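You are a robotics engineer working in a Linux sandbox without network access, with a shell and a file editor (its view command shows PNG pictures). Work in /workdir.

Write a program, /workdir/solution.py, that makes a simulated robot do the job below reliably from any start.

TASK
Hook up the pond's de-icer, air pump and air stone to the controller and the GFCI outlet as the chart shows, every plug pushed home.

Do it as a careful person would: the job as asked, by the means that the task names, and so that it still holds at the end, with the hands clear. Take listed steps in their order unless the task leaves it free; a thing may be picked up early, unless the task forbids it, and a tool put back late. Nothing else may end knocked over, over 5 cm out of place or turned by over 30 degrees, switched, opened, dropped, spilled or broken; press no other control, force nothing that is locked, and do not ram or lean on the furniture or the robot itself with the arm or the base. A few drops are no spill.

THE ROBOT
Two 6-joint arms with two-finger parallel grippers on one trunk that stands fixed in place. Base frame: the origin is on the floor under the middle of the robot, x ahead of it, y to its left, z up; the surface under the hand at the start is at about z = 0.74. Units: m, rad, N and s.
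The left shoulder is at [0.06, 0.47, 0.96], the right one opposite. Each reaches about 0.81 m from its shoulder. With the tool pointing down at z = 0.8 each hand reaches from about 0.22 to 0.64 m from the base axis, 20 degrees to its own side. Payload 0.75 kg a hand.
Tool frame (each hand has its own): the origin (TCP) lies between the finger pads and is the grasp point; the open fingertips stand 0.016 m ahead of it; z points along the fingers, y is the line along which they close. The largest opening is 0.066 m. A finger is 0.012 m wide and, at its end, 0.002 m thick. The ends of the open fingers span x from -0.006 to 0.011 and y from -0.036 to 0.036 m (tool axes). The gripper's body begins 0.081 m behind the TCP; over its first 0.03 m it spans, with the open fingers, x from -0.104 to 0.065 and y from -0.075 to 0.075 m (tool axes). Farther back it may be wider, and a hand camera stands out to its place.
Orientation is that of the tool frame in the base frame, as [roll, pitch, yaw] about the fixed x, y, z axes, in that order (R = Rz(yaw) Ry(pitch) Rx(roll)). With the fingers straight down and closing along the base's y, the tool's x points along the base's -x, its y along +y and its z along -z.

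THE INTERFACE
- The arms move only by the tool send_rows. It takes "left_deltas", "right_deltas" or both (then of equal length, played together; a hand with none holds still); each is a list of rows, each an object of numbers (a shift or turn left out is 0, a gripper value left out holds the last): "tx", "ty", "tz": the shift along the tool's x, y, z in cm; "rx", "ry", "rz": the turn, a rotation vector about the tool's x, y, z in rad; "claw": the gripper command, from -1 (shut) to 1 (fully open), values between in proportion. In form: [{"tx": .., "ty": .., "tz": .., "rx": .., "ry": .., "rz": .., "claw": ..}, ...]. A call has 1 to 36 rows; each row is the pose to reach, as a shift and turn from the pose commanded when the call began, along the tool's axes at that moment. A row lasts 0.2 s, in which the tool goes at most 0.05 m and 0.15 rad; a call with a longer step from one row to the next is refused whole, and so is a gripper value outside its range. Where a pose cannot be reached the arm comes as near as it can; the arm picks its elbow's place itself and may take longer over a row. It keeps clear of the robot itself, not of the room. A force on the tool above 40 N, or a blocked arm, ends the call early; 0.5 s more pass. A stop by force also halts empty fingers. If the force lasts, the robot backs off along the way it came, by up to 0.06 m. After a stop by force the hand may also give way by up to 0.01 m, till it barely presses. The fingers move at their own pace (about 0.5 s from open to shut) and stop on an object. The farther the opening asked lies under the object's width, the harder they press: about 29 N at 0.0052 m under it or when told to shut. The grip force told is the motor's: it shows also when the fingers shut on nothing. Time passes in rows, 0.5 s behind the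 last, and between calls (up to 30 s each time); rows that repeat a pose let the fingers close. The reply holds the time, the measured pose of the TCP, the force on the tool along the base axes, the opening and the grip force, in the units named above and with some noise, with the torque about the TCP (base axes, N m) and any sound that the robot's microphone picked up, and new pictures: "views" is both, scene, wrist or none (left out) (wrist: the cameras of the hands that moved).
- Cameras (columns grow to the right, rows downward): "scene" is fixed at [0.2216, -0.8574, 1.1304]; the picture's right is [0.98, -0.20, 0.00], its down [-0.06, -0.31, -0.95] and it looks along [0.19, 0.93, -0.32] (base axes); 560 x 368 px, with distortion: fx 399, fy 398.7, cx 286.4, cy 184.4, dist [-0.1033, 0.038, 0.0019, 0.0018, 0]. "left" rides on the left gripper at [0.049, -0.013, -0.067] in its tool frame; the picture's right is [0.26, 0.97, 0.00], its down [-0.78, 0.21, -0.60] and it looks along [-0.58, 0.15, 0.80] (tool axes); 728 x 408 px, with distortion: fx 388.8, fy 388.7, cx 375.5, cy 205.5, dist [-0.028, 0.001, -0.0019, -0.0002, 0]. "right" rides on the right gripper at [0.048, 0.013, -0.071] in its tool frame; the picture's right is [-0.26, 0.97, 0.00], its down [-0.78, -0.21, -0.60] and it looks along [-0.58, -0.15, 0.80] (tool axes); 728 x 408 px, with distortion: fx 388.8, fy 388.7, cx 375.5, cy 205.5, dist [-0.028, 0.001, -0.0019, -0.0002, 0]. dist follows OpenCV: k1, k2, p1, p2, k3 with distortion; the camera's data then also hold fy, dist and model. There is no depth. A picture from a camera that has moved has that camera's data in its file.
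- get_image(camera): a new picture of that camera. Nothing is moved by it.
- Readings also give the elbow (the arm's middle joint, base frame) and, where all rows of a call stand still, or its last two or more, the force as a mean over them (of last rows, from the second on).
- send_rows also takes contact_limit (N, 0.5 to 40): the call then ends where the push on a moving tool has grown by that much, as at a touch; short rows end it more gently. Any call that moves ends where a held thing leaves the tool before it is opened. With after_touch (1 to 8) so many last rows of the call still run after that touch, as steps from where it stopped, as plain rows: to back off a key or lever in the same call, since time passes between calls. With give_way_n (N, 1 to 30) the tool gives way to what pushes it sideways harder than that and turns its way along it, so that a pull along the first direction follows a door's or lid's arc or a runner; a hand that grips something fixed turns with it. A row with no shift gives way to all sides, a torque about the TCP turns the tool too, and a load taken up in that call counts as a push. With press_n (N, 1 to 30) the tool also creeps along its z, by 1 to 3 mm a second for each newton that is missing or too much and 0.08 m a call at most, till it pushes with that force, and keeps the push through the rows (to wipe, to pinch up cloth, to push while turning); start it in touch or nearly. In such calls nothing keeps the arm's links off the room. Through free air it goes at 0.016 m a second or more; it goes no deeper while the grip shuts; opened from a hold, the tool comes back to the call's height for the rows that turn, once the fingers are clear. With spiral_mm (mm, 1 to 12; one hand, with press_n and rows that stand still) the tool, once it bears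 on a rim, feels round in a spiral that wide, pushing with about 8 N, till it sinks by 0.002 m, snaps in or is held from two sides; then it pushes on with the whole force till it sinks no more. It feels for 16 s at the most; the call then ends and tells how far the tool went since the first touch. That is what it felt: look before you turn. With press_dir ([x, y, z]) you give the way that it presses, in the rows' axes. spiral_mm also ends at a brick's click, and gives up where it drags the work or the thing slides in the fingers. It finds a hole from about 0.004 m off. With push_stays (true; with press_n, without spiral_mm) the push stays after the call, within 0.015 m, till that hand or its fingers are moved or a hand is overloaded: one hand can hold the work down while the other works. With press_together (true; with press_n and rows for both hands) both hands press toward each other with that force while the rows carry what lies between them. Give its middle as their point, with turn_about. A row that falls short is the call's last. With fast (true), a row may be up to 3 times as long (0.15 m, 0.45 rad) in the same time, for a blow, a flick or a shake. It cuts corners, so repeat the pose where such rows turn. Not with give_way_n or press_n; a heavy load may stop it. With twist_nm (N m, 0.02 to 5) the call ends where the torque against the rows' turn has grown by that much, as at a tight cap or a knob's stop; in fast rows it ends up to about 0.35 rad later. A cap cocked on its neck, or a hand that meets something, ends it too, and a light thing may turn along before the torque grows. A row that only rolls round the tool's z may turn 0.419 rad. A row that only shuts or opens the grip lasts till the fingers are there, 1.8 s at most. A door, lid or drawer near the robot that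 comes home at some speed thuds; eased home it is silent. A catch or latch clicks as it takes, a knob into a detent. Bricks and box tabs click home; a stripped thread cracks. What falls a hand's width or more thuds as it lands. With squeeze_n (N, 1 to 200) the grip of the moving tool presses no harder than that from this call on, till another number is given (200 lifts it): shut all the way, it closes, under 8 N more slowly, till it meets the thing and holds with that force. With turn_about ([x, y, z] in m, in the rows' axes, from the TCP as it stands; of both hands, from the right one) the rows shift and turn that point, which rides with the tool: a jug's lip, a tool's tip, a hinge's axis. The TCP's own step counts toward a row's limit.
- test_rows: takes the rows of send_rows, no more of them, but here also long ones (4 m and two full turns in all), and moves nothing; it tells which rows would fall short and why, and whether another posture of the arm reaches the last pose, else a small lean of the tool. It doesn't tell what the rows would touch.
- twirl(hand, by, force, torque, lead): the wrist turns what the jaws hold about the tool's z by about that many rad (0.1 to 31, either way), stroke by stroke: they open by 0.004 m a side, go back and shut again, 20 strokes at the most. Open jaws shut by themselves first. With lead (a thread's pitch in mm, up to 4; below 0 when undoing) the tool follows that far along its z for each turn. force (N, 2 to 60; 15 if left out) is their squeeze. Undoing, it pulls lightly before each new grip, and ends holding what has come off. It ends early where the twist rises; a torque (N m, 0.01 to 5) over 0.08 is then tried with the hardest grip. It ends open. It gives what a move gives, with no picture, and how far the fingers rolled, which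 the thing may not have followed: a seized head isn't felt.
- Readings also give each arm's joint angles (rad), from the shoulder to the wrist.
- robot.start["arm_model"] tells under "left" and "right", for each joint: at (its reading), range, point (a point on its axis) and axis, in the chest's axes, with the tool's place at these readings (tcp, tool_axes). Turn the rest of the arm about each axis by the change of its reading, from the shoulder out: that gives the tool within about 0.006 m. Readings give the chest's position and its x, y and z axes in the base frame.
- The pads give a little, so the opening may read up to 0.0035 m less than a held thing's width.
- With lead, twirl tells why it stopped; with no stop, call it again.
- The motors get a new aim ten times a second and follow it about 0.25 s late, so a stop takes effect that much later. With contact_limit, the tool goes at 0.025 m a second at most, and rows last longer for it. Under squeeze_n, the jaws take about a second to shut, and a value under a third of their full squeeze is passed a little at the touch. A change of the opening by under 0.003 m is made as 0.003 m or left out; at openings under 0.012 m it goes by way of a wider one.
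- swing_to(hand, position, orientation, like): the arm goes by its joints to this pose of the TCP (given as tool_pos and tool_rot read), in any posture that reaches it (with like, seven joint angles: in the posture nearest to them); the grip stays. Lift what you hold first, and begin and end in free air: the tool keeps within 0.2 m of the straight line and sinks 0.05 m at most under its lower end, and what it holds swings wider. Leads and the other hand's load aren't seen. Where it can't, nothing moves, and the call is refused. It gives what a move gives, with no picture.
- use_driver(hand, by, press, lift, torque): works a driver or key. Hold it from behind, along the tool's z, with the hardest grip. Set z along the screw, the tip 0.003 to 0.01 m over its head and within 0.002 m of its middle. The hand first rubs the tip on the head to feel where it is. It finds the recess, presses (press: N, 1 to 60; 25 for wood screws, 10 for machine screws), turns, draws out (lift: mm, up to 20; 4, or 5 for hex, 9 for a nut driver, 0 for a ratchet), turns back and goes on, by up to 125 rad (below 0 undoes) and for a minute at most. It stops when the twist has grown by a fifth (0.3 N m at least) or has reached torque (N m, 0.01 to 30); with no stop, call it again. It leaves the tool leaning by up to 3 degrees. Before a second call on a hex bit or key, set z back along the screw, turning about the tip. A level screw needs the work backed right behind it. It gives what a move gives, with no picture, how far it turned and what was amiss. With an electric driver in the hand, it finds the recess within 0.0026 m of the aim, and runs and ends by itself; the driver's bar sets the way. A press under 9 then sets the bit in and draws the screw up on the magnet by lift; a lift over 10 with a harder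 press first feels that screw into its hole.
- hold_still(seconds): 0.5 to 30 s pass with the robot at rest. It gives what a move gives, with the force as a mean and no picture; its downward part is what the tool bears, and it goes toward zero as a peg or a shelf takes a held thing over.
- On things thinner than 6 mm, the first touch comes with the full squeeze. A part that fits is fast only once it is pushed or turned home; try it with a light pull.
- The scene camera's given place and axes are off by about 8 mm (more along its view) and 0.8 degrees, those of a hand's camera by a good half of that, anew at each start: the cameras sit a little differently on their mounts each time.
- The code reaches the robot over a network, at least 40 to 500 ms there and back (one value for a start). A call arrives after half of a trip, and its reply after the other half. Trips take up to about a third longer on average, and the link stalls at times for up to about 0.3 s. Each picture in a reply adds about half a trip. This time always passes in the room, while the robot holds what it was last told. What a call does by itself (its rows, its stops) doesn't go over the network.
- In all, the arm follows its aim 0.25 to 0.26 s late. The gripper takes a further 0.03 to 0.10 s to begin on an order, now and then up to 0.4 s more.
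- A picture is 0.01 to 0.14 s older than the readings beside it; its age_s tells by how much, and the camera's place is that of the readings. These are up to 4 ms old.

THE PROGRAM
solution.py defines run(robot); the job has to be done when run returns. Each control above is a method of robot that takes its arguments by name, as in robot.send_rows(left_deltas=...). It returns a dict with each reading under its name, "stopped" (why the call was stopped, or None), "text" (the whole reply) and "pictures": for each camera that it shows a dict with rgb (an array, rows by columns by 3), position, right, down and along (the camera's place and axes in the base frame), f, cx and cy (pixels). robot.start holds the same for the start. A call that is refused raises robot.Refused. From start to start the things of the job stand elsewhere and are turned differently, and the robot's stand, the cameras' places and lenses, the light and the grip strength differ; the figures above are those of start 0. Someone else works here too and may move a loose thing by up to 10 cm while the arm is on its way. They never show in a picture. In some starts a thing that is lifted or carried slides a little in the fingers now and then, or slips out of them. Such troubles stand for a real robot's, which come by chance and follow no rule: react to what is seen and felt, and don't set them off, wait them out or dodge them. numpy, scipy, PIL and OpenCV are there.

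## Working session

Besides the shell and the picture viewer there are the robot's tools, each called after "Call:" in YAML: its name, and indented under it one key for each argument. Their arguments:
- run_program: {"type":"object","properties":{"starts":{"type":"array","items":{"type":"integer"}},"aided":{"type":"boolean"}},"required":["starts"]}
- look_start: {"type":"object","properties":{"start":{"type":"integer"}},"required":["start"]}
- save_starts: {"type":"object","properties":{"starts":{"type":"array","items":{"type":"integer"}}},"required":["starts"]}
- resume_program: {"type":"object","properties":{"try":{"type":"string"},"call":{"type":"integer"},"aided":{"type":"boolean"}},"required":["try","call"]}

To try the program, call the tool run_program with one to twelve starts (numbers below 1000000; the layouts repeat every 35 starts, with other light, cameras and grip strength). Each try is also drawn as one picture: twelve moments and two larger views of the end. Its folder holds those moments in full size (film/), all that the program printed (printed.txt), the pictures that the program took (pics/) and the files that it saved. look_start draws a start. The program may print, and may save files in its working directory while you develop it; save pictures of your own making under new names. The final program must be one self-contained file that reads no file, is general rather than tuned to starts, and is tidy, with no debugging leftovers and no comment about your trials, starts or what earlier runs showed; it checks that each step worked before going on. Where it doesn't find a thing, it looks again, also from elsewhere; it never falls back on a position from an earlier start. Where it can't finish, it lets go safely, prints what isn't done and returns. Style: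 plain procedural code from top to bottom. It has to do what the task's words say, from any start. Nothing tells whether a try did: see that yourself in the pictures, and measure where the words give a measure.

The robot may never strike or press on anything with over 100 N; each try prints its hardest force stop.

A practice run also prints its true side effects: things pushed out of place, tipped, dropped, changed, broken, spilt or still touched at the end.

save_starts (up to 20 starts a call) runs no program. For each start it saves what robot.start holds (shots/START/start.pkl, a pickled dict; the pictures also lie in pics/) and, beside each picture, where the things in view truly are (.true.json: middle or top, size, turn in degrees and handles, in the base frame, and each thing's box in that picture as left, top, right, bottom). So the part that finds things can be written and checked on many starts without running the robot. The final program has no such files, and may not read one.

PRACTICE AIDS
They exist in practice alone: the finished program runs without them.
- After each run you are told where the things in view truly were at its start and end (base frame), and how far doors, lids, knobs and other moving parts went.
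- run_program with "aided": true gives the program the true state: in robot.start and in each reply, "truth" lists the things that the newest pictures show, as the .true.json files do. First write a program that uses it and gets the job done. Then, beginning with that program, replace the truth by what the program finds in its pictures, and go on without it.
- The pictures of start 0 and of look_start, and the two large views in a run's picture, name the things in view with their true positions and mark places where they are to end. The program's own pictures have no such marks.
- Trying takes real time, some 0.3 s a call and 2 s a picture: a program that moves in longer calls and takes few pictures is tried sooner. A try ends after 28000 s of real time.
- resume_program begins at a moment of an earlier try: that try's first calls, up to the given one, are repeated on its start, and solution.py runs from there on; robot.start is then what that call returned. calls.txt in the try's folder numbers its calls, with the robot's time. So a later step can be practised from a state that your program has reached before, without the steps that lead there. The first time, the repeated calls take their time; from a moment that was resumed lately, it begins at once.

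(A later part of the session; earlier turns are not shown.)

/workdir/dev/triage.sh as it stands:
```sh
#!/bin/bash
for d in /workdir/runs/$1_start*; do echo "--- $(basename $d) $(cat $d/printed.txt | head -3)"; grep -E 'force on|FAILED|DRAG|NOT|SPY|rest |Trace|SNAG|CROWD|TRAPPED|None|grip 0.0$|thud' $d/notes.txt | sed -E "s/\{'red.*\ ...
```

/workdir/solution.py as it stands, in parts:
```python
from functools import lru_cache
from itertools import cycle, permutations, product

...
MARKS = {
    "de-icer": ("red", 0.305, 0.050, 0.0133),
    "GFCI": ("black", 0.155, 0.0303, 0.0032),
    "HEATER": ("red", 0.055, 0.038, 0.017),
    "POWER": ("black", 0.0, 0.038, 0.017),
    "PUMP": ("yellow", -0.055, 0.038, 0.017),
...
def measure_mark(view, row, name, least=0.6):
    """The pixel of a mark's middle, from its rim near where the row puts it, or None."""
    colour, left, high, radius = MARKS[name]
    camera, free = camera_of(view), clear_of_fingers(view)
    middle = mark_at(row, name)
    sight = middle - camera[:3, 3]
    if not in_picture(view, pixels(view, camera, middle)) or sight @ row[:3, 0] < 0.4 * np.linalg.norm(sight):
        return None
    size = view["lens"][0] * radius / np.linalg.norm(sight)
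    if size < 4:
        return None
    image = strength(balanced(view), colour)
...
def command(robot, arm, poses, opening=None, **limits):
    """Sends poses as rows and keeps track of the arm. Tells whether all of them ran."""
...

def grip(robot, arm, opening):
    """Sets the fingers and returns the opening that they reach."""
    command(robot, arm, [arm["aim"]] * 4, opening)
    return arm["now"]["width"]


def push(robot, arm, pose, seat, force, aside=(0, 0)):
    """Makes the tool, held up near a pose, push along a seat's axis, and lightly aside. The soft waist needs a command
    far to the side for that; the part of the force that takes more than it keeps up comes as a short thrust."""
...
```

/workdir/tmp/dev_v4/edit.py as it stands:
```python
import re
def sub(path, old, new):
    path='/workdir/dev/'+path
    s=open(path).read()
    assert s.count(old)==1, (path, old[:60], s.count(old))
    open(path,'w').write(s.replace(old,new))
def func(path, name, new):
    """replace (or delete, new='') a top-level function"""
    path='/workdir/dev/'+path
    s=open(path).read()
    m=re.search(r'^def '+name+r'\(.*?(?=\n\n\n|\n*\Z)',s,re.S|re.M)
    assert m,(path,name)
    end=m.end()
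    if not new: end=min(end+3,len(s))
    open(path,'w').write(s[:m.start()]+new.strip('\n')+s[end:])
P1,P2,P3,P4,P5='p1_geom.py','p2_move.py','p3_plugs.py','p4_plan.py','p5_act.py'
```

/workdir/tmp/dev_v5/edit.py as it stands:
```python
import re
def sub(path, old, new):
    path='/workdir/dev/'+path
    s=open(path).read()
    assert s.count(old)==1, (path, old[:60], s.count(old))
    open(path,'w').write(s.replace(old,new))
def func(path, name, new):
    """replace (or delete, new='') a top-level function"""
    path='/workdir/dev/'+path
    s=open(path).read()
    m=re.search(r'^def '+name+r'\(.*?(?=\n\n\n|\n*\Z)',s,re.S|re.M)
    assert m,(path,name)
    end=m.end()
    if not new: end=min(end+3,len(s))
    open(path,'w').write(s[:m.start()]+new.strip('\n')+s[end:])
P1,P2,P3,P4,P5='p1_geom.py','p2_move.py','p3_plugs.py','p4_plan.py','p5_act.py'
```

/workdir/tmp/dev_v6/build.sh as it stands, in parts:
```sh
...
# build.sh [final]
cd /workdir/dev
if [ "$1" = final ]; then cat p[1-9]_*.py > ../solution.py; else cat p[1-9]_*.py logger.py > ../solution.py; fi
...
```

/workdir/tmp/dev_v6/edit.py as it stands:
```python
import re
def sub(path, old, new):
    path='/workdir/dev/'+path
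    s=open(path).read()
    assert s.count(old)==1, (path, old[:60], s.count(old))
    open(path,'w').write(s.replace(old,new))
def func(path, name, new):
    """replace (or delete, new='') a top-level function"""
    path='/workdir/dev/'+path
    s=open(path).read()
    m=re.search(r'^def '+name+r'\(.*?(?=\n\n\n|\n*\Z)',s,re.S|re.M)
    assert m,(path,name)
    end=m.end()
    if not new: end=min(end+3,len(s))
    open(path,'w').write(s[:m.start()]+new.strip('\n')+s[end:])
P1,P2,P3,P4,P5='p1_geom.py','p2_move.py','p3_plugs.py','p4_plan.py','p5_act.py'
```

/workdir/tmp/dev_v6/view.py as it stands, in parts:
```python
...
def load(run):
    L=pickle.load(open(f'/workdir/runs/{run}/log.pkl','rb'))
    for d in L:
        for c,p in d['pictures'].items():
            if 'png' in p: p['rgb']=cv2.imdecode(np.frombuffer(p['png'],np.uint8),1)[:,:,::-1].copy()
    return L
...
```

```bash
cd /workdir; awk '$1>=50 && $1<=300' runs/018_start51/notes.txt | sed -E "s/\{'red.*\}//; s/array//g" | cut -c1-230; echo; awk '$1>=470 && $1<=535' runs/018_start36/notes.txt | sed -E "s/\{'red.*\}//; s/array//g" | cut -c1-200
```

```text
  50   sees left ['0.99 [498.6  24.1 750.3] h-94 p-0.0', '0.98 [498.6  24.1 750.2] h-95 p0.0']
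  50   direct 18.6 left tilt40 lean20  c7.3
  50   rest 16.4 left tilt15 lean10  c1.3 [298.5 116.6 750.2] h-130 p0.0
  52   hover 0.88 [498.4  23.3 750.3] h-95 p-0.3 moved [-0.2 -0.8  0.1]
  60   creep (-15.5,-1.1,-0.1) (-9.2,-0.5,-0.1) (-5.5,0.1,-0.3) (-1.3,0.5,1.0) (0.7,0.1,0.3) (0.8,1.0,0.7)
  61   grip 0.0208
  63   in hand [ 2.3 -0.   8.9] tilt16.6 yaw0.4 0.91(0.0,0.0,0.0) 0.95(2.0,-4.0,-3.4) share0.93
  71   creep (-11.9,-0.1,-1.2) (-6.4,-1.3,-0.0) (-2.1,0.1,-0.9) (-0.6,0.5,-0.1) (-0.6,0.7,-0.1)
  73   put down
  76   sees left ['0.95 [297.9 116.4 750.2] h-130 p0.0', '0.95 [297.9 116.4 750.2] h-130 p0.0']
  76   direct 14.9 left tilt40 lean0  c3.0
  78   hover 0.95 [297.2 116.5 750.1] h-129 p-0.1 moved [-0.7  0.1 -0.1]
  86   creep (-16.5,-0.0,-0.4) (-9.4,0.3,-0.5) (-5.5,0.3,-0.0) (-1.4,-0.1,-1.7) (0.8,0.2,-1.4) (0.8,0.5,-1.3)
  87   grip 0.0208
  89   in hand [ 1.6  0.  10.8] tilt39.4 yaw-0.1 0.37(-2.0,0.0,-2.3) 1.00(7.0,-5.0,13.7) share1.00
  94   in hand [ 2.6  0.  16.3] tilt54.2 yaw-0.2 0.47(-2.0,0.0,0.0) 0.95(4.0,-4.0,13.7) share0.97
  94   aim [-0.3  0.3]
 105   creep (-4.1,0.1,-0.1) (-1.7,0.5,-0.2) (-0.4,-0.7,-0.3) (1.8,-0.7,0.1) (2.9,-0.0,0.1) (3.0,-1.7,-0.5)
 109   drive 2:-9.0 4:-9.0 5:-9.0 6:-8.9 end (-8.9,-2.2,-0.1) F (-15.9,9.2,4.0) 
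 114   drive 8:-8.9 10:-8.9 11:-8.9 12:-8.8 14:-8.7 end (-8.7,-1.5,-0.6) F (-19.3,3.0,2.5) 
 121   gap POWER None 0.26(-7.0,0.0,-3.4) share0.28
 123   gap POWER None 0.06(-7.0,0.0,-3.4) share0.14
 126   sees right ['0.76 [519.4 -31.3 750.1] h-44 p-0.1', '0.76 [519.4 -31.3 750.1] h-44 p-0.1']
 128   sees right ['0.60 [520.3 -31.2 750.1] h-46 p-0.1', '0.60 [520.3 -31.2 750.1] h-46 p-0.1']
 130   sees right ['0.75 [519.6 -30.4 750.7] h-49 p-0.0', '0.75 [519.6 -30.4 750.7] h-49 p-0.0']
 134   sees left ['0.80 [515.8 -29.7 750.2] h-40 p-0.0', '0.79 [515.8 -29.7 750.2] h-40 p-0.0']
 134   direct 15.6 left tilt40 lean0  c3.8
 136   hover 0.65 [519.1 -31.2 749.8] h-29 p-0.1 moved [ 3.3 -1.5 -0.4]
 145   creep (-11.0,-1.2,0.6) (-4.6,0.3,0.4) (-1.2,1.2,-0.6) (1.8,-0.5,1.2) (2.0,-0.6,1.4) (2.7,-1.3,2.3)
 146   grip 0.0213
 148   in hand [1.3 0.  6. ] tilt48.3 yaw0.1 0.44(-1.0,0.0,-2.3) 0.94(9.0,-0.0,13.7) share1.00
 152   in hand [2.3 0.  5.2] tilt50.1 yaw0.1 0.60(2.0,0.0,2.3) 0.94(10.0,-2.0,3.4) share1.00
 152   aim [0. 0.]
 161   creep (-9.5,1.3,0.2) (-6.4,0.6,0.1) (-3.9,0.2,0.7) (-2.6,-0.3,-1.3) (-1.8,0.4,-1.2) (-1.2,-0.5,-0.7)
 165   drive 2:-13.2 4:-13.3 5:-13.3 6:-13.3 end (-13.3,-0.7,-0.1) F (-10.6,6.2,3.2) 
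 168   in hand None 0.53(2.0,0.0,2.3) 0.89(13.0,-0.0,3.4) share0.27
 168   rest inf None None
 173   creep (-18.7,5.2,7.3) (-18.4,4.7,8.5)
 175   put down
 179   sees right ['0.94 [418.6 -31.9 750.3] h-54 p-0.0', '0.94 [418.6 -31.9 750.3] h-54 p-0.0']
 179   direct 15.0 right tilt35 lean15  c5.2
 181   hover 0.86 [418.7 -31.2 750.1] h-54 p-0.6 moved [ 0.1  0.7 -0.1]
 188   creep (-20.3,-2.3,-1.6) (-16.8,2.0,0.2) (-8.4,-0.9,-0.5) (-3.6,-1.8,0.2) (-2.3,-1.0,1.6) (-3.0,1.5,2.9)
 189   grip 0.0216
 191   in hand None 0.21(-1.0,0.0,-2.3) 0.95(-0.0,-8.0,6.8) share0.44
 194   NOT picked
 197   sees right ['0.95 [403.7 -38.8 750.3] h-60 p0.0', '0.95 [403.7 -38.8 750.3] h-60 p0.0']
 197   CROWDED
 215   DRAG [403.7 -38.8 750.2]  ('left', ([356.1,  65.6, 758.2]), ([ -0., 140.,   0.]), '[371.8  92.  750.2] h-82 p0.0')
 225   creep (-18.5,0.9,4.1) (-11.0,0.4,2.8) (-6.1,-0.1,1.0) (-1.0,-0.4,0.6) (2.4,-0.3,0.2) (2.8,-0.3,0.1)
 226   grip 0.0032
 234   sees left ['0.97 [376.9  93.5 750.3] h-70 p0.0', '0.97 [376.9  93.4 750.3] h-70 p0.0']
 234   direct 16.7 left tilt40 lean-5 HIGH c3.6
 234   rest 16.1 left tilt20 lean0 HIGH c0.0 [299.  176.6 750.2] h-90 p0.0
 236   hover 0.70 [376.   93.3 750.9] h-70 p-0.1 moved [-0.9 -0.2  0.7]
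 243   creep (-22.8,1.0,-0.3) (-16.5,-0.7,0.4) (-10.0,-0.2,0.0) (-4.9,0.5,0.3) (-2.8,0.3,0.0) (-0.3,-0.3,-0.6)
 244   grip 0.0213
 246   in hand [ 5.7  0.  12.6] tilt38.6 yaw-0.4 0.69(-2.0,0.0,-2.3) 0.98(2.0,-5.0,13.7) share0.90
 250   in hand [ 5.6  0.1 12.8] tilt38.8 yaw-0.7 0.88(-1.0,0.0,2.3) 0.96(3.0,-2.0,3.4) share0.88
 250   aim [-0.   0.6]
 260   creep (-6.1,-0.8,0.6) (-4.2,1.6,-1.0) (-2.6,-1.0,-0.2) (-0.8,0.1,0.3) (0.3,-1.2,0.3) (0.4,-1.6,0.1)
 264   drive 2:-11.7 4:-11.9 5:-11.9 6:-11.9 end (-11.9,-1.5,-0.0) F (-15.1,8.4,2.5) 
 267   in hand [ 5.3 -0.1 13. ] tilt38.0 yaw-0.6 1.00(-2.0,0.0,2.3) 1.00(-1.0,-0.0,3.4) share0.87
 267   aim [-0.3  0.2]
 277   creep (-6.2,0.3,-0.8) (-4.0,-0.4,-1.0) (-1.4,-0.3,0.3) (-1.0,-0.0,0.3) (0.0,-1.4,0.0) (0.5,-2.1,-0.5)
 282   drive 2:-11.4 4:-10.7 5:-10.0 6:-8.0 6:-7.4 end (-7.4,-1.4,-0.0) F (-14.1,9.9,2.7) 
 287   drive 8:-7.3 10:-7.3 11:-6.7 12:-6.3 14:-6.2 end (-6.2,-1.3,0.1) F (-14.0,-2.1,1.3) 
 294   gap POWER 5.4 1.00(-3.0,0.0,-3.4) share0.97
 300   creep (-17.4,-4.1,-5.2) (-11.4,-1.4,-5.3) (-3.1,-0.9,-1.3) (-1.7,-0.0,-0.3) (0.6,-0.2,-0.3)

 470   DRAG [217.2  44.4 745.5]  ('right', ([ 276.2, -173.4,  755. ]), ([ 100., -160.,    0.]), '[ 282.9 -127.9  745.5] h114 p0.0')
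 479   creep (-18.0,-1.8,0.6) (-11.0,-2.8,0.8) (-6.1,-1.7,0.6) (-1.7,-1.0,0.3) (1.7,-0.4,0.1) (2.1,-0.4,0.1)
 480    !! {'stopped': 'stopped in row 1 (right hand): the force on the tool passed its limit at 41 N (the readings are from after the stop); the commanded pose is now the measured one'}
 480   grip 0.0058
 490   sees right ['1.00 [ 317.5 -284.4  745.7] h-68 p-0.1', '1.00 [ 317.5 -284.4  745.7] h-68 p-0.1']
 492   sees right ['1.00 [216.5  42.4 745.3] h106 p0.0', '0.72 [ 318.  -286.1  744.6] h-66 p-0.6']
 492   CROWDED
 510   DRAG [216.5  42.4 745.5]  ('right', ([ 273.7, -182.3,  755. ]), ([ 120., -160.,    0.]), '[ 288.7 -135.5  745.5] h117 p0.0')
 519   creep (-16.8,-0.2,-0.7) (-10.7,-1.0,-0.5) (-5.8,-1.9,0.3) (-2.7,-2.7,1.0) (1.1,-0.0,1.1) (2.3,-0.1,1.2)
 520   grip 0.0038
 528   sees right ['1.00 [ 291.7 -129.9  745.6] h121 p0.0', '1.00 [ 291.7 -129.9  745.7] h121 p0.0']
 528   direct 3.3 right tilt20 lean0  c0.0
 530   hover 1.00 [ 291.2 -129.2  746.3] h121 p-0.2 moved [-0.4  0.7  0.9]
```

```bash
cd /workdir; python3 - <<'E'
import pickle,numpy as np
for run,i in (('018_start36',480),('018_start45',150),('018_start52',62),('017_start18',531),('018_start36',520)):
    L=pickle.load(open(f'/workdir/runs/{run}/log.pkl','rb'))
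    n=[k for k in L[i]['args'] if k.endswith('_deltas')][0].split('_')[0]
    print(run,i,n)
    for j in range(i-5,i+2):
        d=L[j]
        if n+'_force' in d: r=d['args'][n+'_deltas'][-1]; print('  ',j,d[n+'_tool_pos'],d[n+'_force'],d[n+'_grip_width'],round(r['tz']*10,1),r.get('claw'))
# forces before and after each closing on the bench
import glob,re
rows=[]
for f in sorted(glob.glob('/workdir/runs/01[78]_start*')):
    L=pickle.load(open(f+'/log.pkl','rb'))
    for i,d in enumerate(L):
        for n in ('left','right'):
            r=d['args'].get(n+'_deltas')
            if r and r[-1].get('claw')==-1 and n+'_force' in L[i-1] and d[n+'_tool_pos'][2]<0.766:
                rows.append((np.linalg.norm(L[i-1][n+'_force']),np.linalg.norm(d[n+'_force']),bool(d['stopped'])))
rows=np.array(rows); print(len(rows),np.percentile(rows[:,0],[10,50,90,100]),np.percentile(rows[:,1],[10,50,90,97,100]),rows[:,2].sum())
E
```

```text
018_start36 480 right
   475 [0.2744, -0.1778, 0.768] [0.6, 0.2, 1.2] 0.0258 7.2 None
   476 [0.2735, -0.1786, 0.7631] [1.3, 1.2, 2.0] 0.0258 5.6 None
   477 [0.273, -0.1792, 0.7587] [0.6, 0.8, 2.4] 0.0258 4.6 None
   478 [0.2725, -0.1796, 0.7553] [0.9, 1.1, 2.6] 0.0258 3.0 None
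   479 [0.2725, -0.1797, 0.7549] [0.5, -1.5, 9.2] 0.0261 2.0 None
   480 [0.2674, -0.1855, 0.7548] [-0.4, -1.2, 0.3] 0.0058 0.0 -1.0
   481 [0.2701, -0.1832, 0.7791] [-0.2, 0.7, -3.2] 0.0058 -30.4 None
018_start45 150 left
   145 [0.443, 0.3005, 0.7814] [-3.7, 2.2, 1.6] 0.0277 1.8 None
   146 [0.4519, 0.2988, 0.7857] [-3.6, 0.6, 0.9] 0.0277 -0.5 None
   147 [0.4551, 0.3001, 0.7859] [-3.4, 2.7, 2.0] 0.0277 1.1 None
   148 [0.4596, 0.2986, 0.786] [-3.1, 1.8, 0.8] 0.0277 1.2 None
   149 [0.4602, 0.2992, 0.7861] [-4.0, 0.3, 0.4] 0.0277 0.5 None
   150 [0.4594, 0.298, 0.7847] [0.2, 1.0, -0.2] 0.0108 0.0 -1.0
   151 [0.4613, 0.2979, 0.7861] [-12.9, -0.1, -2.7] 0.0108 -5.7 None
018_start52 62 left
   57 [0.4604, 0.1677, 0.765] [-2.6, 2.3, 2.2] 0.038 5.2 None
   58 [0.4617, 0.1655, 0.7647] [-13.9, 9.4, 12.8] 0.038 4.2 None
   59 [0.4647, 0.1625, 0.7669] [-4.5, 2.7, 8.8] 0.0221 0.0 -1.0
   60 [0.4502, 0.1747, 0.7874] [3.1, -2.0, -4.5] 0.022 -39.5 None
   61 [0.4593, 0.1676, 0.7657] [-11.9, 9.1, 19.8] 0.0226 40.7 None
   62 [0.4591, 0.1671, 0.7644] [-5.2, 2.7, 5.4] 0.0326 0.0 -0.01212121212121231
   63 [0.4425, 0.1874, 0.8158] [3.2, -3.0, -3.1] 0.0326 -63.7 None
017_start18 531 left
   526 [0.3156, 0.4693, 0.7683] [1.4, -1.7, 1.5] 0.0278 6.5 None
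   527 [0.3147, 0.4717, 0.7626] [1.5, -0.3, 2.4] 0.0278 5.5 None
   528 [0.3146, 0.4733, 0.7592] [1.1, 0.0, 1.9] 0.0278 3.8 None
   529 [0.3146, 0.4741, 0.7568] [-0.4, -3.0, 11.1] 0.0282 3.1 None
   530 [0.3149, 0.4742, 0.7566] [-2.8, -4.5, 21.4] 0.0285 2.0 None
   531 [0.3095, 0.4738, 0.7568] [-2.7, -2.0, 10.1] 0.017 0.0 -1.0
   532 [0.3038, 0.465, 0.7909] [-1.9, -0.3, -3.4] 0.0166 -40.0 None
018_start36 520 right
   515 [0.2714, -0.1888, 0.7678] [-1.0, -2.4, 1.2] 0.0258 6.4 None
   516 [0.2714, -0.1875, 0.7629] [1.3, -0.5, 2.0] 0.0258 5.4 None
   517 [0.2714, -0.1865, 0.7597] [-0.1, 1.4, 0.8] 0.0258 4.5 None
   518 [0.2692, -0.1879, 0.756] [1.6, 0.8, 1.6] 0.0258 3.0 None
   519 [0.2692, -0.1878, 0.7548] [-0.4, -0.6, 9.3] 0.0261 2.0 None
   520 [0.265, -0.1911, 0.7548] [-6.4, -6.1, 12.6] 0.0038 0.0 -1.0
   521 [0.2637, -0.1963, 0.7745] [0.2, 0.3, -3.8] 0.0035 -29.8 None
239 [ 7.61046076 12.01207726 16.3042719  33.051475  ] [ 5.88344317 10.89265808 18.7527491  21.40242513 32.41527418] 2.0
```

```bash
cd /workdir; python3 - <<'E'
import sys; sys.path.insert(0,'/workdir/dev')
from edit import *
func(P2,'grip','''
def grip(robot, arm, opening):
    """Sets the fingers, once more if a stop by force has halted them, and returns the opening that they reach."""
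    for _ in range(2):
        if command(robot, arm, [arm["aim"]] * 4, opening):
            break
    return arm["now"]["width"]
''')
sub(P1,'from functools import lru_cache\n','''"""Hooks the pond's de-icer, air pump and air stone up to the controller and the GFCI outlet.

Both hands look round first: the sockets' marks give the place of the devices and calibrate the arms. Then, lead by
lead, each plug is found, picked up, measured in the hand, aimed at its socket and pushed until it snaps home. A plug
that lies badly is laid down better or dragged clear by its cord. Last, every plug is looked at once more.
"""

from functools import lru_cache
''')
E
cat dev/build.sh; dev/build.sh final; python3 dev/names.py; grep -nE 'open\(|pickle|truth|start [0-9]|trial|debug|TODO|print\(' solution.py; python3 -c "
import importlib.util as u
s=u.spec_from_file_location('s','solution.py'); m=u.module_from_spec(s); s.loader.exec_module(m); print('ok')"; tail -32 solution.py; cp -r dev tmp/dev_v7; md5sum solution.py
```

```text
#!/bin/bash
# build.sh [final]
cd /workdir/dev
if [ "$1" = final ]; then cat p[1-9]_*.py > ../solution.py; else cat p[1-9]_*.py logger.py > ../solution.py; fi
python3 -m py_compile ../solution.py && wc -l ../solution.py
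1549 ../solution.py
unused local leftward in rough_row
unused local marks in rough_row
unused local left in measure_mark
unused local high in measure_mark
unused local pose in jacobian
unused local shift in survey
unused local angles in barrel
unused local spots in outline
unused local below in bench_leads
unused param site in leads_in
unused local masks in leads_in
unused local labels in pieces_of
unused local sizes in pieces_of
unused param opening in hand_points
unused local leans in grasps_for
unused param hold in way_in
unused param site in direct_plan
unused param socket in direct_plan
unused param views in note_plugs
unused globals {'parts_of'}
long lines 0 max 120
1537:            print("The devices could not be made out.")
1544:        print("A move was refused:", refusal)
1549:        print("Not done: no plug is home in", ", ".join(missing))
ok
    """Connects lead after lead, checks all the plugs and mends what is amiss.
    A plug that can't be got at has another turn when the other end of its lead is in."""
    for _ in range(3):
        for inner, outer, _ in leads:
            for socket in (inner, outer, inner):
                connect(robot, site, socket)
        for socket in MARKS:
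            if socket in site["plugged"]:
                inspect(robot, site, socket)
        if len(site["home"]) == len(MARKS):
            return


def run(robot):
    arms = [new_arm(robot.start, name) for name in SIDE]
    site = {"arms": arms, "loose": {}, "plugged": set(), "pushed": set(), "home": set()}
    try:
        site["row"], views = survey(robot, arms)
        if site["row"] is None:
            print("The devices could not be made out.")
        else:
            note_plugs(site, views)
            hook_up(robot, site, lead_order(site, crossings_in(views, site)))
        for arm in arms:
            park(robot, arm)
    except robot.Refused as refusal:
        print("A move was refused:", refusal)
        for arm in arms:
            let_go(robot, arm)
    missing = [socket for socket in MARKS if socket not in site["home"]]
    if missing:
        print("Not done: no plug is home in", ", ".join(missing))
880485e3f54192317ce9f56939896797  solution.py
```

```bash
cd /workdir; python3 - <<'E'
import sys; sys.path.insert(0,'/workdir/dev')
from edit import *
sub(P1,"    colour, left, high, radius = MARKS[name]\n","    colour, _, _, radius = MARKS[name]\n")
E
dev/build.sh final; sed -n '/^def measure_mark/,/^def adjust/p' solution.py | grep -nE '\b(left|high)\b'; rm -rf tmp/dev_v7; cp -r dev tmp/dev_v7; md5sum solution.py
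```

```text
1549 ../solution.py
22f2f9251ab3a8931d96f5fcb8a4affd  solution.py
```

Call:
run_program:
  starts: [20,21,22,23,24,25,26,27,28,29,30,31]

```text
start 20: the program ran to its end; ended at 803 s after 631 calls; force stops 0; side effects: none; picture: runs/019_start20/film.png
truly, at the start (base frame, m): red lead middle [0.347, 0.193, 0.744]; red plug middle [0.358, 0.409, 0.749], turned 0.0 degrees; red plug middle [0.361, -0.023, 0.749], turned -180.0 degrees; black lead middle [0.499, 0.223, 0.744]; black plug middle [0.544, 0.404, 0.752], turned -13.0 degrees; black plug middle [0.462, 0.042, 0.749], turned 167.0 degrees; blue hose middle [0.346, -0.354, 0.743]; blue plug middle [0.32, -0.184, 0.747], turned 13.0 degrees; blue plug middle [0.395, -0.518, 0.747], turned -167.0 degrees; yellow lead middle [0.361, -0.141, 0.743]; yellow plug middle [0.305, 0.013, 0.746], turned 21.0 degrees; yellow plug middle [0.423, -0.294, 0.746], turned -159.0 degrees
truly, at the end (base frame, m): red lead middle [0.39, 0.13, 0.762]; red plug middle [0.49, 0.255, 0.79], turned -90.0 degrees; red plug middle [0.491, 0.005, 0.778], turned -91.0 degrees; black lead middle [0.398, 0.028, 0.759]; black plug middle [0.495, 0.105, 0.778], turned -90.0 degrees; black plug middle [0.491, -0.05, 0.778], turned -90.0 degrees; blue hose middle [0.408, -0.277, 0.758]; blue plug middle [0.491, -0.25, 0.774], turned -90.0 degrees; blue plug middle [0.491, -0.365, 0.766], turned -91.0 degrees; yellow lead middle [0.404, -0.164, 0.758]; yellow plug middle [0.489, -0.105, 0.777], turned -90.0 degrees; yellow plug middle [0.49, -0.2, 0.774], turned -90.0 degrees

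start 21: the program ran to its end; ended at 687 s after 561 calls; force stops 0; side effects: none; picture: runs/019_start21/film.png
truly, at the start (base frame, m): red lead middle [0.407, 0.335, 0.744]; red plug middle [0.442, 0.548, 0.749], turned -6.0 degrees; red plug middle [0.397, 0.118, 0.749], turned 174.0 degrees; black lead middle [0.476, 0.338, 0.744]; black plug middle [0.491, 0.525, 0.752], turned -4.0 degrees; black plug middle [0.468, 0.155, 0.749], turned 176.0 degrees; blue hose middle [0.343, -0.196, 0.743]; blue plug middle [0.317, -0.026, 0.747], turned 12.0 degrees; blue plug middle [0.391, -0.361, 0.747], turned -168.0 degrees; yellow lead middle [0.466, -0.169, 0.743]; yellow plug middle [0.465, -0.004, 0.746], turned 1.0 degrees; yellow plug middle [0.473, -0.334, 0.746], turned -179.0 degrees; chart middle [0.73, 0.062, 0.873], turned -88.0 degrees
truly, at the end (base frame, m): red lead middle [0.39, 0.281, 0.762]; red plug middle [0.491, 0.405, 0.79], turned -90.0 degrees; red plug middle [0.491, 0.155, 0.778], turned -90.0 degrees; black lead middle [0.397, 0.178, 0.762]; black plug middle [0.495, 0.255, 0.778], turned -90.0 degrees; black plug middle [0.49, 0.1, 0.778], turned -91.0 degrees; blue hose middle [0.395, -0.156, 0.756]; blue plug middle [0.491, -0.1, 0.774], turned -90.0 degrees; blue plug middle [0.49, -0.215, 0.765], turned -90.0 degrees; yellow lead middle [0.4, 0.0, 0.762]; yellow plug middle [0.49, 0.045, 0.777], turned -89.0 degrees; yellow plug middle [0.489, -0.05, 0.774], turned -90.0 degrees

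start 22: the program ran to its end; ended at 871 s after 572 calls; force stops 0; side effects: none; picture: runs/019_start22/film.png
truly, at the start (base frame, m): red lead middle [0.322, 0.183, 0.744]; red plug middle [0.321, 0.399, 0.749], turned 4.0 degrees; red plug middle [0.348, -0.032, 0.749], turned -176.0 degrees; black lead middle [0.474, 0.321, 0.744]; black plug middle [0.516, 0.504, 0.752], turned -12.0 degrees; black plug middle [0.441, 0.141, 0.749], turned 168.0 degrees; blue hose middle [0.25, -0.116, 0.743]; blue plug middle [0.242, 0.055, 0.747], turned 7.0 degrees; blue plug middle [0.281, -0.285, 0.747], turned -174.0 degrees; yellow lead middle [0.471, -0.15, 0.743]; yellow plug middle [0.435, 0.011, 0.746], turned 14.0 degrees; yellow plug middle [0.514, -0.309, 0.746], turned -166.0 degrees
truly, at the end (base frame, m): red lead middle [0.39, 0.281, 0.763]; red plug middle [0.491, 0.405, 0.79], turned -90.0 degrees; red plug middle [0.491, 0.155, 0.778], turned -90.0 degrees; black lead middle [0.398, 0.179, 0.759]; black plug middle [0.495, 0.255, 0.778], turned -90.0 degrees; black plug middle [0.491, 0.1, 0.778], turned -90.0 degrees; blue hose middle [0.395, -0.157, 0.758]; blue plug middle [0.491, -0.1, 0.774], turned -90.0 degrees; blue plug middle [0.491, -0.215, 0.766], turned -90.0 degrees; yellow lead middle [0.4, -0.001, 0.761]; yellow plug middle [0.489, 0.045, 0.778], turned -88.0 degrees; yellow plug middle [0.49, -0.049, 0.774], turned -91.0 degrees

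start 23: the program ran to its end; ended at 1003 s after 643 calls; force stops 0; side effects: none; picture: runs/019_start23/film.png
truly, at the start (base frame, m): red lead middle [0.347, 0.224, 0.744]; red plug middle [0.4, 0.434, 0.749], turned -13.0 degrees; red plug middle [0.302, 0.014, 0.749], turned 167.0 degrees; black lead middle [0.319, 0.275, 0.744]; black plug middle [0.335, 0.461, 0.752], turned -4.0 degrees; black plug middle [0.311, 0.091, 0.749], turned 176.0 degrees; blue hose middle [0.374, -0.209, 0.743]; blue plug middle [0.415, -0.042, 0.747], turned -10.0 degrees; blue plug middle [0.356, -0.38, 0.747], turned 170.0 degrees; yellow lead middle [0.453, -0.071, 0.743]; yellow plug middle [0.43, 0.092, 0.746], turned 9.0 degrees; yellow plug middle [0.481, -0.233, 0.746], turned -171.0 degrees
truly, at the end (base frame, m): red lead middle [0.39, 0.284, 0.763]; red plug middle [0.491, 0.405, 0.791], turned -90.0 degrees; red plug middle [0.49, 0.155, 0.777], turned -90.0 degrees; black lead middle [0.397, 0.179, 0.759]; black plug middle [0.495, 0.255, 0.778], turned -90.0 degrees; black plug middle [0.49, 0.1, 0.778], turned -91.0 degrees; blue hose middle [0.395, -0.157, 0.756]; blue plug middle [0.491, -0.1, 0.774], turned -90.0 degrees; blue plug middle [0.491, -0.215, 0.766], turned -90.0 degrees; yellow lead middle [0.401, -0.001, 0.759]; yellow plug middle [0.49, 0.045, 0.778], turned -90.0 degrees; yellow plug middle [0.49, -0.05, 0.773], turned -90.0 degrees

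start 24: the program ran to its end; ended at 1010 s after 572 calls; force stops 1, the hardest at 40 N; side effects: none; picture: runs/019_start24/film.png
truly, at the start (base frame, m): red lead middle [0.279, 0.229, 0.744]; red plug middle [0.315, 0.442, 0.749], turned -6.0 degrees; black lead middle [0.439, 0.235, 0.744]; black plug middle [0.442, 0.422, 0.752], turned 0.0 degrees; black plug middle [0.445, 0.051, 0.749], turned -180.0 degrees; blue hose middle [0.349, -0.198, 0.743]; blue plug middle [0.353, -0.026, 0.747], turned 3.0 degrees; blue plug middle [0.368, -0.368, 0.747], turned -178.0 degrees; yellow lead middle [0.442, -0.195, 0.743]; yellow plug middle [0.433, -0.031, 0.746], turned 4.0 degrees; yellow plug middle [0.457, -0.359, 0.746], turned -176.0 degrees
truly, at the end (base frame, m): red lead middle [0.391, 0.23, 0.763]; red plug middle [0.491, 0.355, 0.79], turned -90.0 degrees; red plug middle [0.491, 0.105, 0.778], turned -91.0 degrees; black lead middle [0.398, 0.129, 0.759]; black plug middle [0.495, 0.205, 0.778], turned -90.0 degrees; black plug middle [0.491, 0.05, 0.778], turned -91.0 degrees; blue hose middle [0.395, -0.207, 0.756]; blue plug middle [0.491, -0.15, 0.774], turned -90.0 degrees; blue plug middle [0.491, -0.265, 0.765], turned -90.0 degrees; yellow lead middle [0.401, -0.051, 0.762]; yellow plug middle [0.489, -0.006, 0.778], turned -89.0 degrees; yellow plug middle [0.49, -0.1, 0.774], turned -90.0 degrees

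start 25: the program ran to its end; ended at 775 s after 576 calls; force stops 0; side effects: none; picture: runs/019_start25/film.png
truly, at the start (base frame, m): red lead middle [0.521, 0.365, 0.744]; red plug middle [0.538, 0.581, 0.749], turned -1.0 degrees; red plug middle [0.529, 0.149, 0.749], turned 179.0 degrees; black lead middle [0.379, 0.283, 0.744]; black plug middle [0.379, 0.471, 0.752], turned 1.0 degrees; black plug middle [0.387, 0.1, 0.749], turned -179.0 degrees; blue hose middle [0.431, -0.185, 0.743]; blue plug middle [0.425, -0.013, 0.747], turned 6.0 degrees; blue plug middle [0.461, -0.354, 0.747], turned -174.0 degrees; yellow lead middle [0.488, -0.041, 0.743]; yellow plug middle [0.473, 0.123, 0.746], turned 6.0 degrees; yellow plug middle [0.509, -0.204, 0.746], turned -174.0 degrees
truly, at the end (base frame, m): red lead middle [0.44, 0.28, 0.761]; red plug middle [0.54, 0.405, 0.789], turned -89.0 degrees; red plug middle [0.54, 0.156, 0.778], turned -92.0 degrees; black lead middle [0.446, 0.179, 0.762]; black plug middle [0.545, 0.255, 0.778], turned -90.0 degrees; black plug middle [0.541, 0.101, 0.778], turned -91.0 degrees; blue hose middle [0.445, -0.157, 0.757]; blue plug middle [0.541, -0.1, 0.774], turned -89.0 degrees; blue plug middle [0.541, -0.215, 0.766], turned -90.0 degrees; yellow lead middle [0.451, 0.0, 0.761]; yellow plug middle [0.539, 0.046, 0.778], turned -91.0 degrees; yellow plug middle [0.539, -0.05, 0.774], turned -90.0 degrees

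start 26: the program ran to its end; ended at 831 s after 601 calls; force stops 0; side effects: none; picture: runs/019_start26/film.png
truly, at the start (base frame, m): red lead middle [0.29, 0.152, 0.744]; red plug middle [0.358, 0.357, 0.749], turned -15.0 degrees; red plug middle [0.247, -0.06, 0.749], turned 165.0 degrees; black lead middle [0.493, 0.214, 0.744]; black plug middle [0.541, 0.395, 0.752], turned -14.0 degrees; black plug middle [0.454, 0.035, 0.749], turned 166.0 degrees; blue hose middle [0.288, -0.23, 0.743]; blue plug middle [0.287, -0.059, 0.747], turned 4.0 degrees; blue plug middle [0.312, -0.401, 0.747], turned -176.0 degrees; yellow lead middle [0.455, -0.337, 0.743]; yellow plug middle [0.417, -0.176, 0.746], turned 14.0 degrees; yellow plug middle [0.499, -0.496, 0.746], turned -166.0 degrees; chart middle [0.757, -0.122, 0.873], turned -90.0 degrees
truly, at the end (base frame, m): red lead middle [0.39, 0.13, 0.762]; red plug middle [0.491, 0.255, 0.79], turned -91.0 degrees; red plug middle [0.491, 0.005, 0.778], turned -91.0 degrees; black lead middle [0.398, 0.029, 0.759]; black plug middle [0.495, 0.105, 0.778], turned -90.0 degrees; black plug middle [0.491, -0.05, 0.778], turned -91.0 degrees; blue hose middle [0.395, -0.306, 0.757]; blue plug middle [0.491, -0.25, 0.774], turned -90.0 degrees; blue plug middle [0.491, -0.365, 0.765], turned -89.0 degrees; yellow lead middle [0.401, -0.15, 0.761]; yellow plug middle [0.489, -0.105, 0.778], turned -90.0 degrees; yellow plug middle [0.49, -0.2, 0.774], turned -91.0 degrees

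start 27: the program ran to its end; ended at 872 s after 647 calls; force stops 0; side effects: none; picture: runs/019_start27/film.png
truly, at the start (base frame, m): red lead middle [0.46, 0.198, 0.744]; red plug middle [0.511, 0.408, 0.749], turned -10.0 degrees; red plug middle [0.435, -0.017, 0.749], turned 170.0 degrees; black lead middle [0.376, 0.188, 0.744]; black plug middle [0.429, 0.368, 0.752], turned -15.0 degrees; black plug middle [0.333, 0.01, 0.749], turned 165.0 degrees; blue hose middle [0.303, -0.261, 0.743]; blue plug middle [0.258, -0.095, 0.747], turned 19.0 degrees; blue plug middle [0.371, -0.419, 0.747], turned -161.0 degrees; yellow lead middle [0.479, -0.284, 0.743]; yellow plug middle [0.453, -0.121, 0.746], turned 10.0 degrees; yellow plug middle [0.511, -0.445, 0.746], turned -170.0 degrees; chart middle [0.744, -0.04, 0.873], turned -88.0 degrees
truly, at the end (base frame, m): red lead middle [0.391, 0.128, 0.761]; red plug middle [0.49, 0.255, 0.79], turned -89.0 degrees; red plug middle [0.491, 0.005, 0.778], turned -91.0 degrees; black lead middle [0.398, 0.022, 0.764]; black plug middle [0.494, 0.105, 0.778], turned -90.0 degrees; black plug middle [0.491, -0.05, 0.778], turned -90.0 degrees; blue hose middle [0.395, -0.307, 0.757]; blue plug middle [0.491, -0.25, 0.774], turned -90.0 degrees; blue plug middle [0.491, -0.365, 0.766], turned -90.0 degrees; yellow lead middle [0.401, -0.151, 0.762]; yellow plug middle [0.49, -0.105, 0.778], turned -90.0 degrees; yellow plug middle [0.49, -0.2, 0.775], turned -90.0 degrees

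start 28: the program ran to its end; ended at 1039 s after 672 calls; force stops 0; side effects: none; picture: runs/019_start28/film.png
truly, at the start (base frame, m): red lead middle [0.415, 0.416, 0.744]; red plug middle [0.469, 0.626, 0.749], turned -11.0 degrees; red plug middle [0.386, 0.202, 0.749], turned 169.0 degrees; black lead middle [0.471, 0.359, 0.744]; black plug middle [0.496, 0.544, 0.752], turned -6.0 degrees; black plug middle [0.456, 0.175, 0.749], turned 174.0 degrees; blue hose middle [0.258, 0.013, 0.743]; blue plug middle [0.265, 0.185, 0.747], turned 1.0 degrees; blue plug middle [0.273, -0.158, 0.747], turned -179.0 degrees; yellow lead middle [0.474, -0.068, 0.743]; yellow plug middle [0.465, 0.096, 0.746], turned 4.0 degrees; yellow plug middle [0.488, -0.233, 0.746], turned -176.0 degrees
truly, at the end (base frame, m): red lead middle [0.39, 0.331, 0.761]; red plug middle [0.491, 0.455, 0.789], turned -90.0 degrees; red plug middle [0.491, 0.205, 0.778], turned -90.0 degrees; black lead middle [0.397, 0.229, 0.762]; black plug middle [0.495, 0.305, 0.778], turned -90.0 degrees; black plug middle [0.491, 0.15, 0.778], turned -91.0 degrees; blue hose middle [0.395, -0.106, 0.757]; blue plug middle [0.491, -0.05, 0.774], turned -90.0 degrees; blue plug middle [0.491, -0.165, 0.765], turned -89.0 degrees; yellow lead middle [0.4, 0.053, 0.763]; yellow plug middle [0.489, 0.095, 0.778], turned -90.0 degrees; yellow plug middle [0.489, 0.001, 0.774], turned -93.0 degrees

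start 29: the program ran to its end; ended at 803 s after 576 calls; force stops 0; side effects: none; picture: runs/019_start29/film.png
truly, at the start (base frame, m): red lead middle [0.298, 0.205, 0.744]; red plug middle [0.356, 0.414, 0.749], turned -12.0 degrees; red plug middle [0.264, -0.009, 0.749], turned 168.0 degrees; black lead middle [0.475, 0.342, 0.744]; black plug middle [0.523, 0.523, 0.752], turned -14.0 degrees; black plug middle [0.434, 0.163, 0.749], turned 166.0 degrees; blue hose middle [0.369, -0.241, 0.743]; blue plug middle [0.363, -0.069, 0.747], turned 6.0 degrees; blue plug middle [0.398, -0.411, 0.747], turned -174.0 degrees; yellow lead middle [0.424, -0.131, 0.743]; yellow plug middle [0.432, 0.033, 0.746], turned -2.0 degrees; yellow plug middle [0.421, -0.296, 0.746], turned 178.0 degrees
truly, at the end (base frame, m): red lead middle [0.39, 0.23, 0.762]; red plug middle [0.49, 0.355, 0.789], turned -91.0 degrees; red plug middle [0.491, 0.105, 0.778], turned -90.0 degrees; black lead middle [0.397, 0.129, 0.758]; black plug middle [0.495, 0.205, 0.778], turned -90.0 degrees; black plug middle [0.49, 0.05, 0.777], turned -90.0 degrees; blue hose middle [0.395, -0.207, 0.757]; blue plug middle [0.491, -0.15, 0.774], turned -90.0 degrees; blue plug middle [0.491, -0.265, 0.766], turned -90.0 degrees; yellow lead middle [0.401, -0.053, 0.76]; yellow plug middle [0.489, -0.005, 0.777], turned -89.0 degrees; yellow plug middle [0.489, -0.101, 0.774], turned -88.0 degrees

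start 30: the program ran to its end; ended at 916 s after 663 calls; force stops 0; side effects: none; picture: runs/019_start30/film.png
truly, at the start (base frame, m): red lead middle [0.396, 0.269, 0.744]; red plug middle [0.375, 0.483, 0.749], turned 7.0 degrees; red plug middle [0.447, 0.06, 0.749], turned -171.0 degrees; black lead middle [0.355, 0.159, 0.746]; black plug middle [0.424, 0.332, 0.752], turned -21.0 degrees; black plug middle [0.302, -0.017, 0.749], turned 162.0 degrees; blue hose middle [0.319, -0.081, 0.747]; blue plug middle [0.271, 0.081, 0.747], turned 15.0 degrees; blue plug middle [0.354, -0.252, 0.747], turned -166.0 degrees; yellow lead middle [0.436, -0.219, 0.743]; yellow plug middle [0.431, -0.055, 0.746], turned 3.0 degrees; yellow plug middle [0.446, -0.384, 0.746], turned -177.0 degrees
truly, at the end (base frame, m): red lead middle [0.39, 0.23, 0.763]; red plug middle [0.491, 0.355, 0.791], turned -89.0 degrees; red plug middle [0.491, 0.105, 0.778], turned -90.0 degrees; black lead middle [0.398, 0.128, 0.759]; black plug middle [0.495, 0.205, 0.778], turned -90.0 degrees; black plug middle [0.491, 0.05, 0.778], turned -90.0 degrees; blue hose middle [0.397, -0.213, 0.761]; blue plug middle [0.491, -0.15, 0.774], turned -90.0 degrees; blue plug middle [0.491, -0.265, 0.766], turned -90.0 degrees; yellow lead middle [0.401, -0.05, 0.761]

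start 31: the program ran to its end; ended at 710 s after 550 calls; force stops 0; side effects: none; picture: runs/019_start31/film.png
truly, at the start (base frame, m): red lead middle [0.296, 0.296, 0.744]; red plug middle [0.356, 0.504, 0.749], turned -13.0 degrees; red plug middle [0.261, 0.083, 0.749], turned 167.0 degrees; black lead middle [0.382, 0.215, 0.744]; black plug middle [0.45, 0.39, 0.752], turned -20.0 degrees; black plug middle [0.323, 0.041, 0.749], turned 160.0 degrees; blue hose middle [0.467, -0.251, 0.743]; blue plug middle [0.467, -0.079, 0.747], turned 4.0 degrees; blue plug middle [0.49, -0.421, 0.747], turned -176.0 degrees; yellow lead middle [0.384, -0.133, 0.743]; yellow plug middle [0.425, 0.026, 0.746], turned -14.0 degrees; yellow plug middle [0.347, -0.294, 0.746], turned 166.0 degrees; chart middle [0.753, 0.113, 0.873], turned -92.0 degrees
truly, at the end (base frame, m): red lead middle [0.39, 0.28, 0.762]; red plug middle [0.49, 0.405, 0.79], turned -90.0 degrees; red plug middle [0.491, 0.155, 0.778], turned -91.0 degrees; black lead middle [0.397, 0.179, 0.759]; black plug middle [0.495, 0.255, 0.778], turned -90.0 degrees; black plug middle [0.491, 0.1, 0.778], turned -91.0 degrees; blue hose middle [0.396, -0.156, 0.756]; blue plug middle [0.491, -0.1, 0.774], turned -90.0 degrees; yellow lead middle [0.4, -0.002, 0.762]; yellow plug middle [0.489, 0.045, 0.778], turned -89.0 degrees; yellow plug middle [0.49, -0.05, 0.774], turned -89.0 degrees
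```

```bash
cd /workdir; for s in $(seq 20 31); do echo "$s: $(wc -c < runs/019_start$s/printed.txt) $(cat runs/019_start$s/printed.txt | head -2)"; done; ls runs/019_start30 runs/019_start30/film; ls runs/019_start30/pics | tail -18; ls runs/019_start31/pics | tail -4; tail -3 runs/019_start30/calls.txt
```

```text
20: 0 
21: 0 
22: 0 
23: 0 
24: 0 
25: 0 
26: 0 
27: 0 
28: 0 
29: 0 
30: 0 
31: 0 
runs/019_start30:
calls.txt
film
film.png
pics
printed.txt
solution.py

runs/019_start30/film:
00_0s.png
01_37s.png
02_59s.png
03_118s.png
04_166s.png
05_212s.png
06_296s.png
07_376s.png
08_522s.png
09_713s.png
10_791s.png
11_916s.png
666_left.json
666_left.png
691_left.json
691_left.png
694_left.json
694_left.png
697_left.json
697_left.png
700_left.json
700_left.png
704_right.json
704_right.png
707_right.json
707_right.png
710_right.json
710_right.png
713_right.json
713_right.png
593_right.json
593_right.png
596_right.json
596_right.png
661 911.4 s get_image
662 913.0 s send_rows
663 915.5 s send_rows
```

View /workdir/runs/019_start30/film.png

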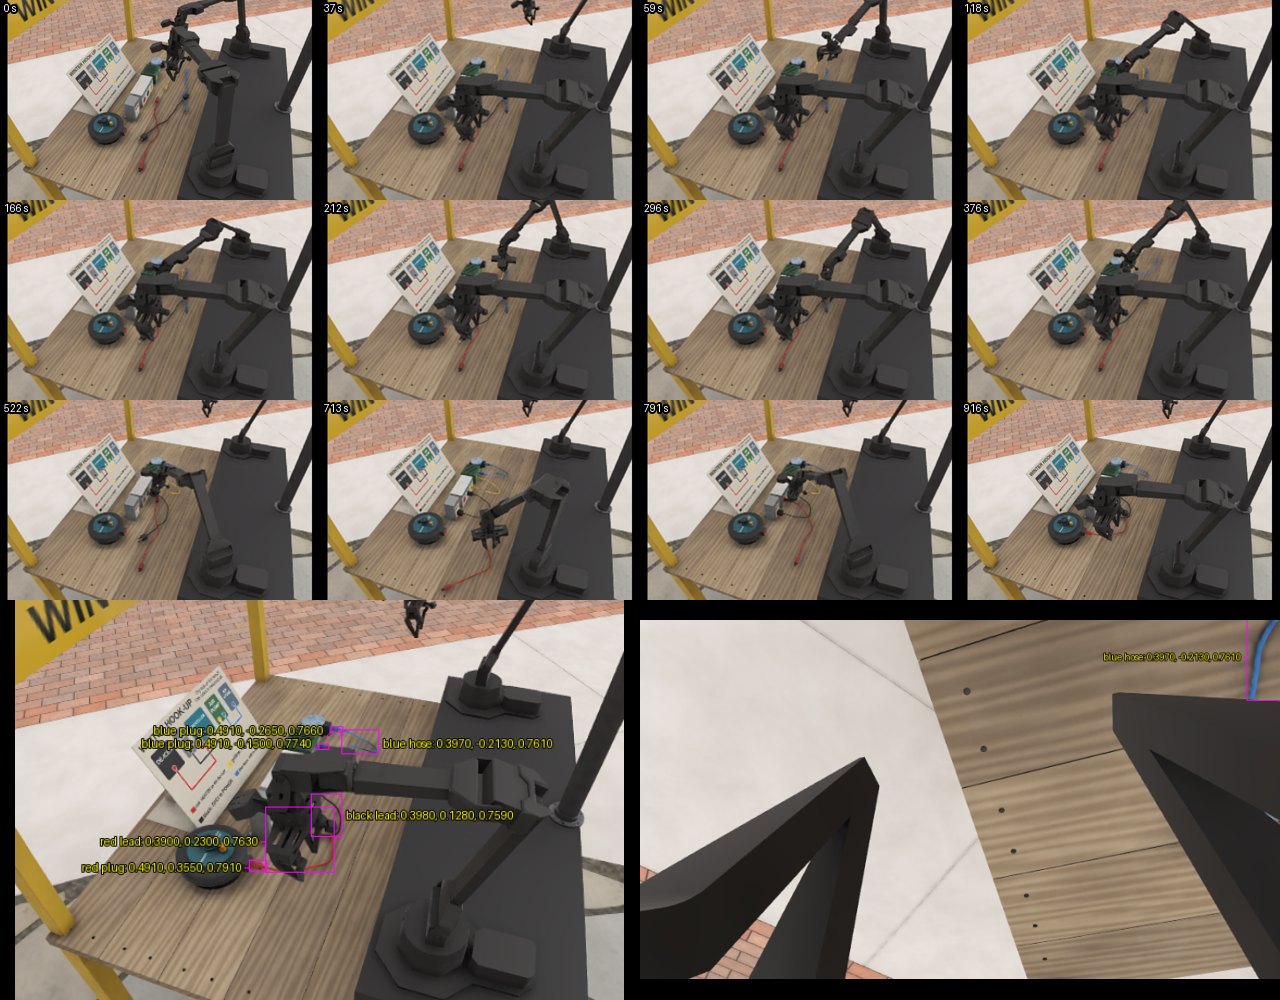

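```bash
cd /workdir; python3 - <<'E'
import cv2,glob,re,numpy as np
def last(run,k):
    fs=sorted(glob.glob(f'runs/{run}/pics/*.png'),key=lambda f:int(re.search(r'/(\d+)_\w+\.png',f).group(1)))
    return [fs[i] for i in k]
fs=last('019_start30',[-4,-3])+last('019_start31',[-1])+last('019_start30',[-1])
ims=[]
for f in fs:
    im=cv2.imread(f); cv2.putText(im,f[5:],(4,18),0,.55,(255,255,255),2); ims.append(im)
cv2.imwrite('tmp/v.png',np.vstack([np.hstack(ims[:2]),np.hstack(ims[2:])]))
E
```

```text
(no output)
```

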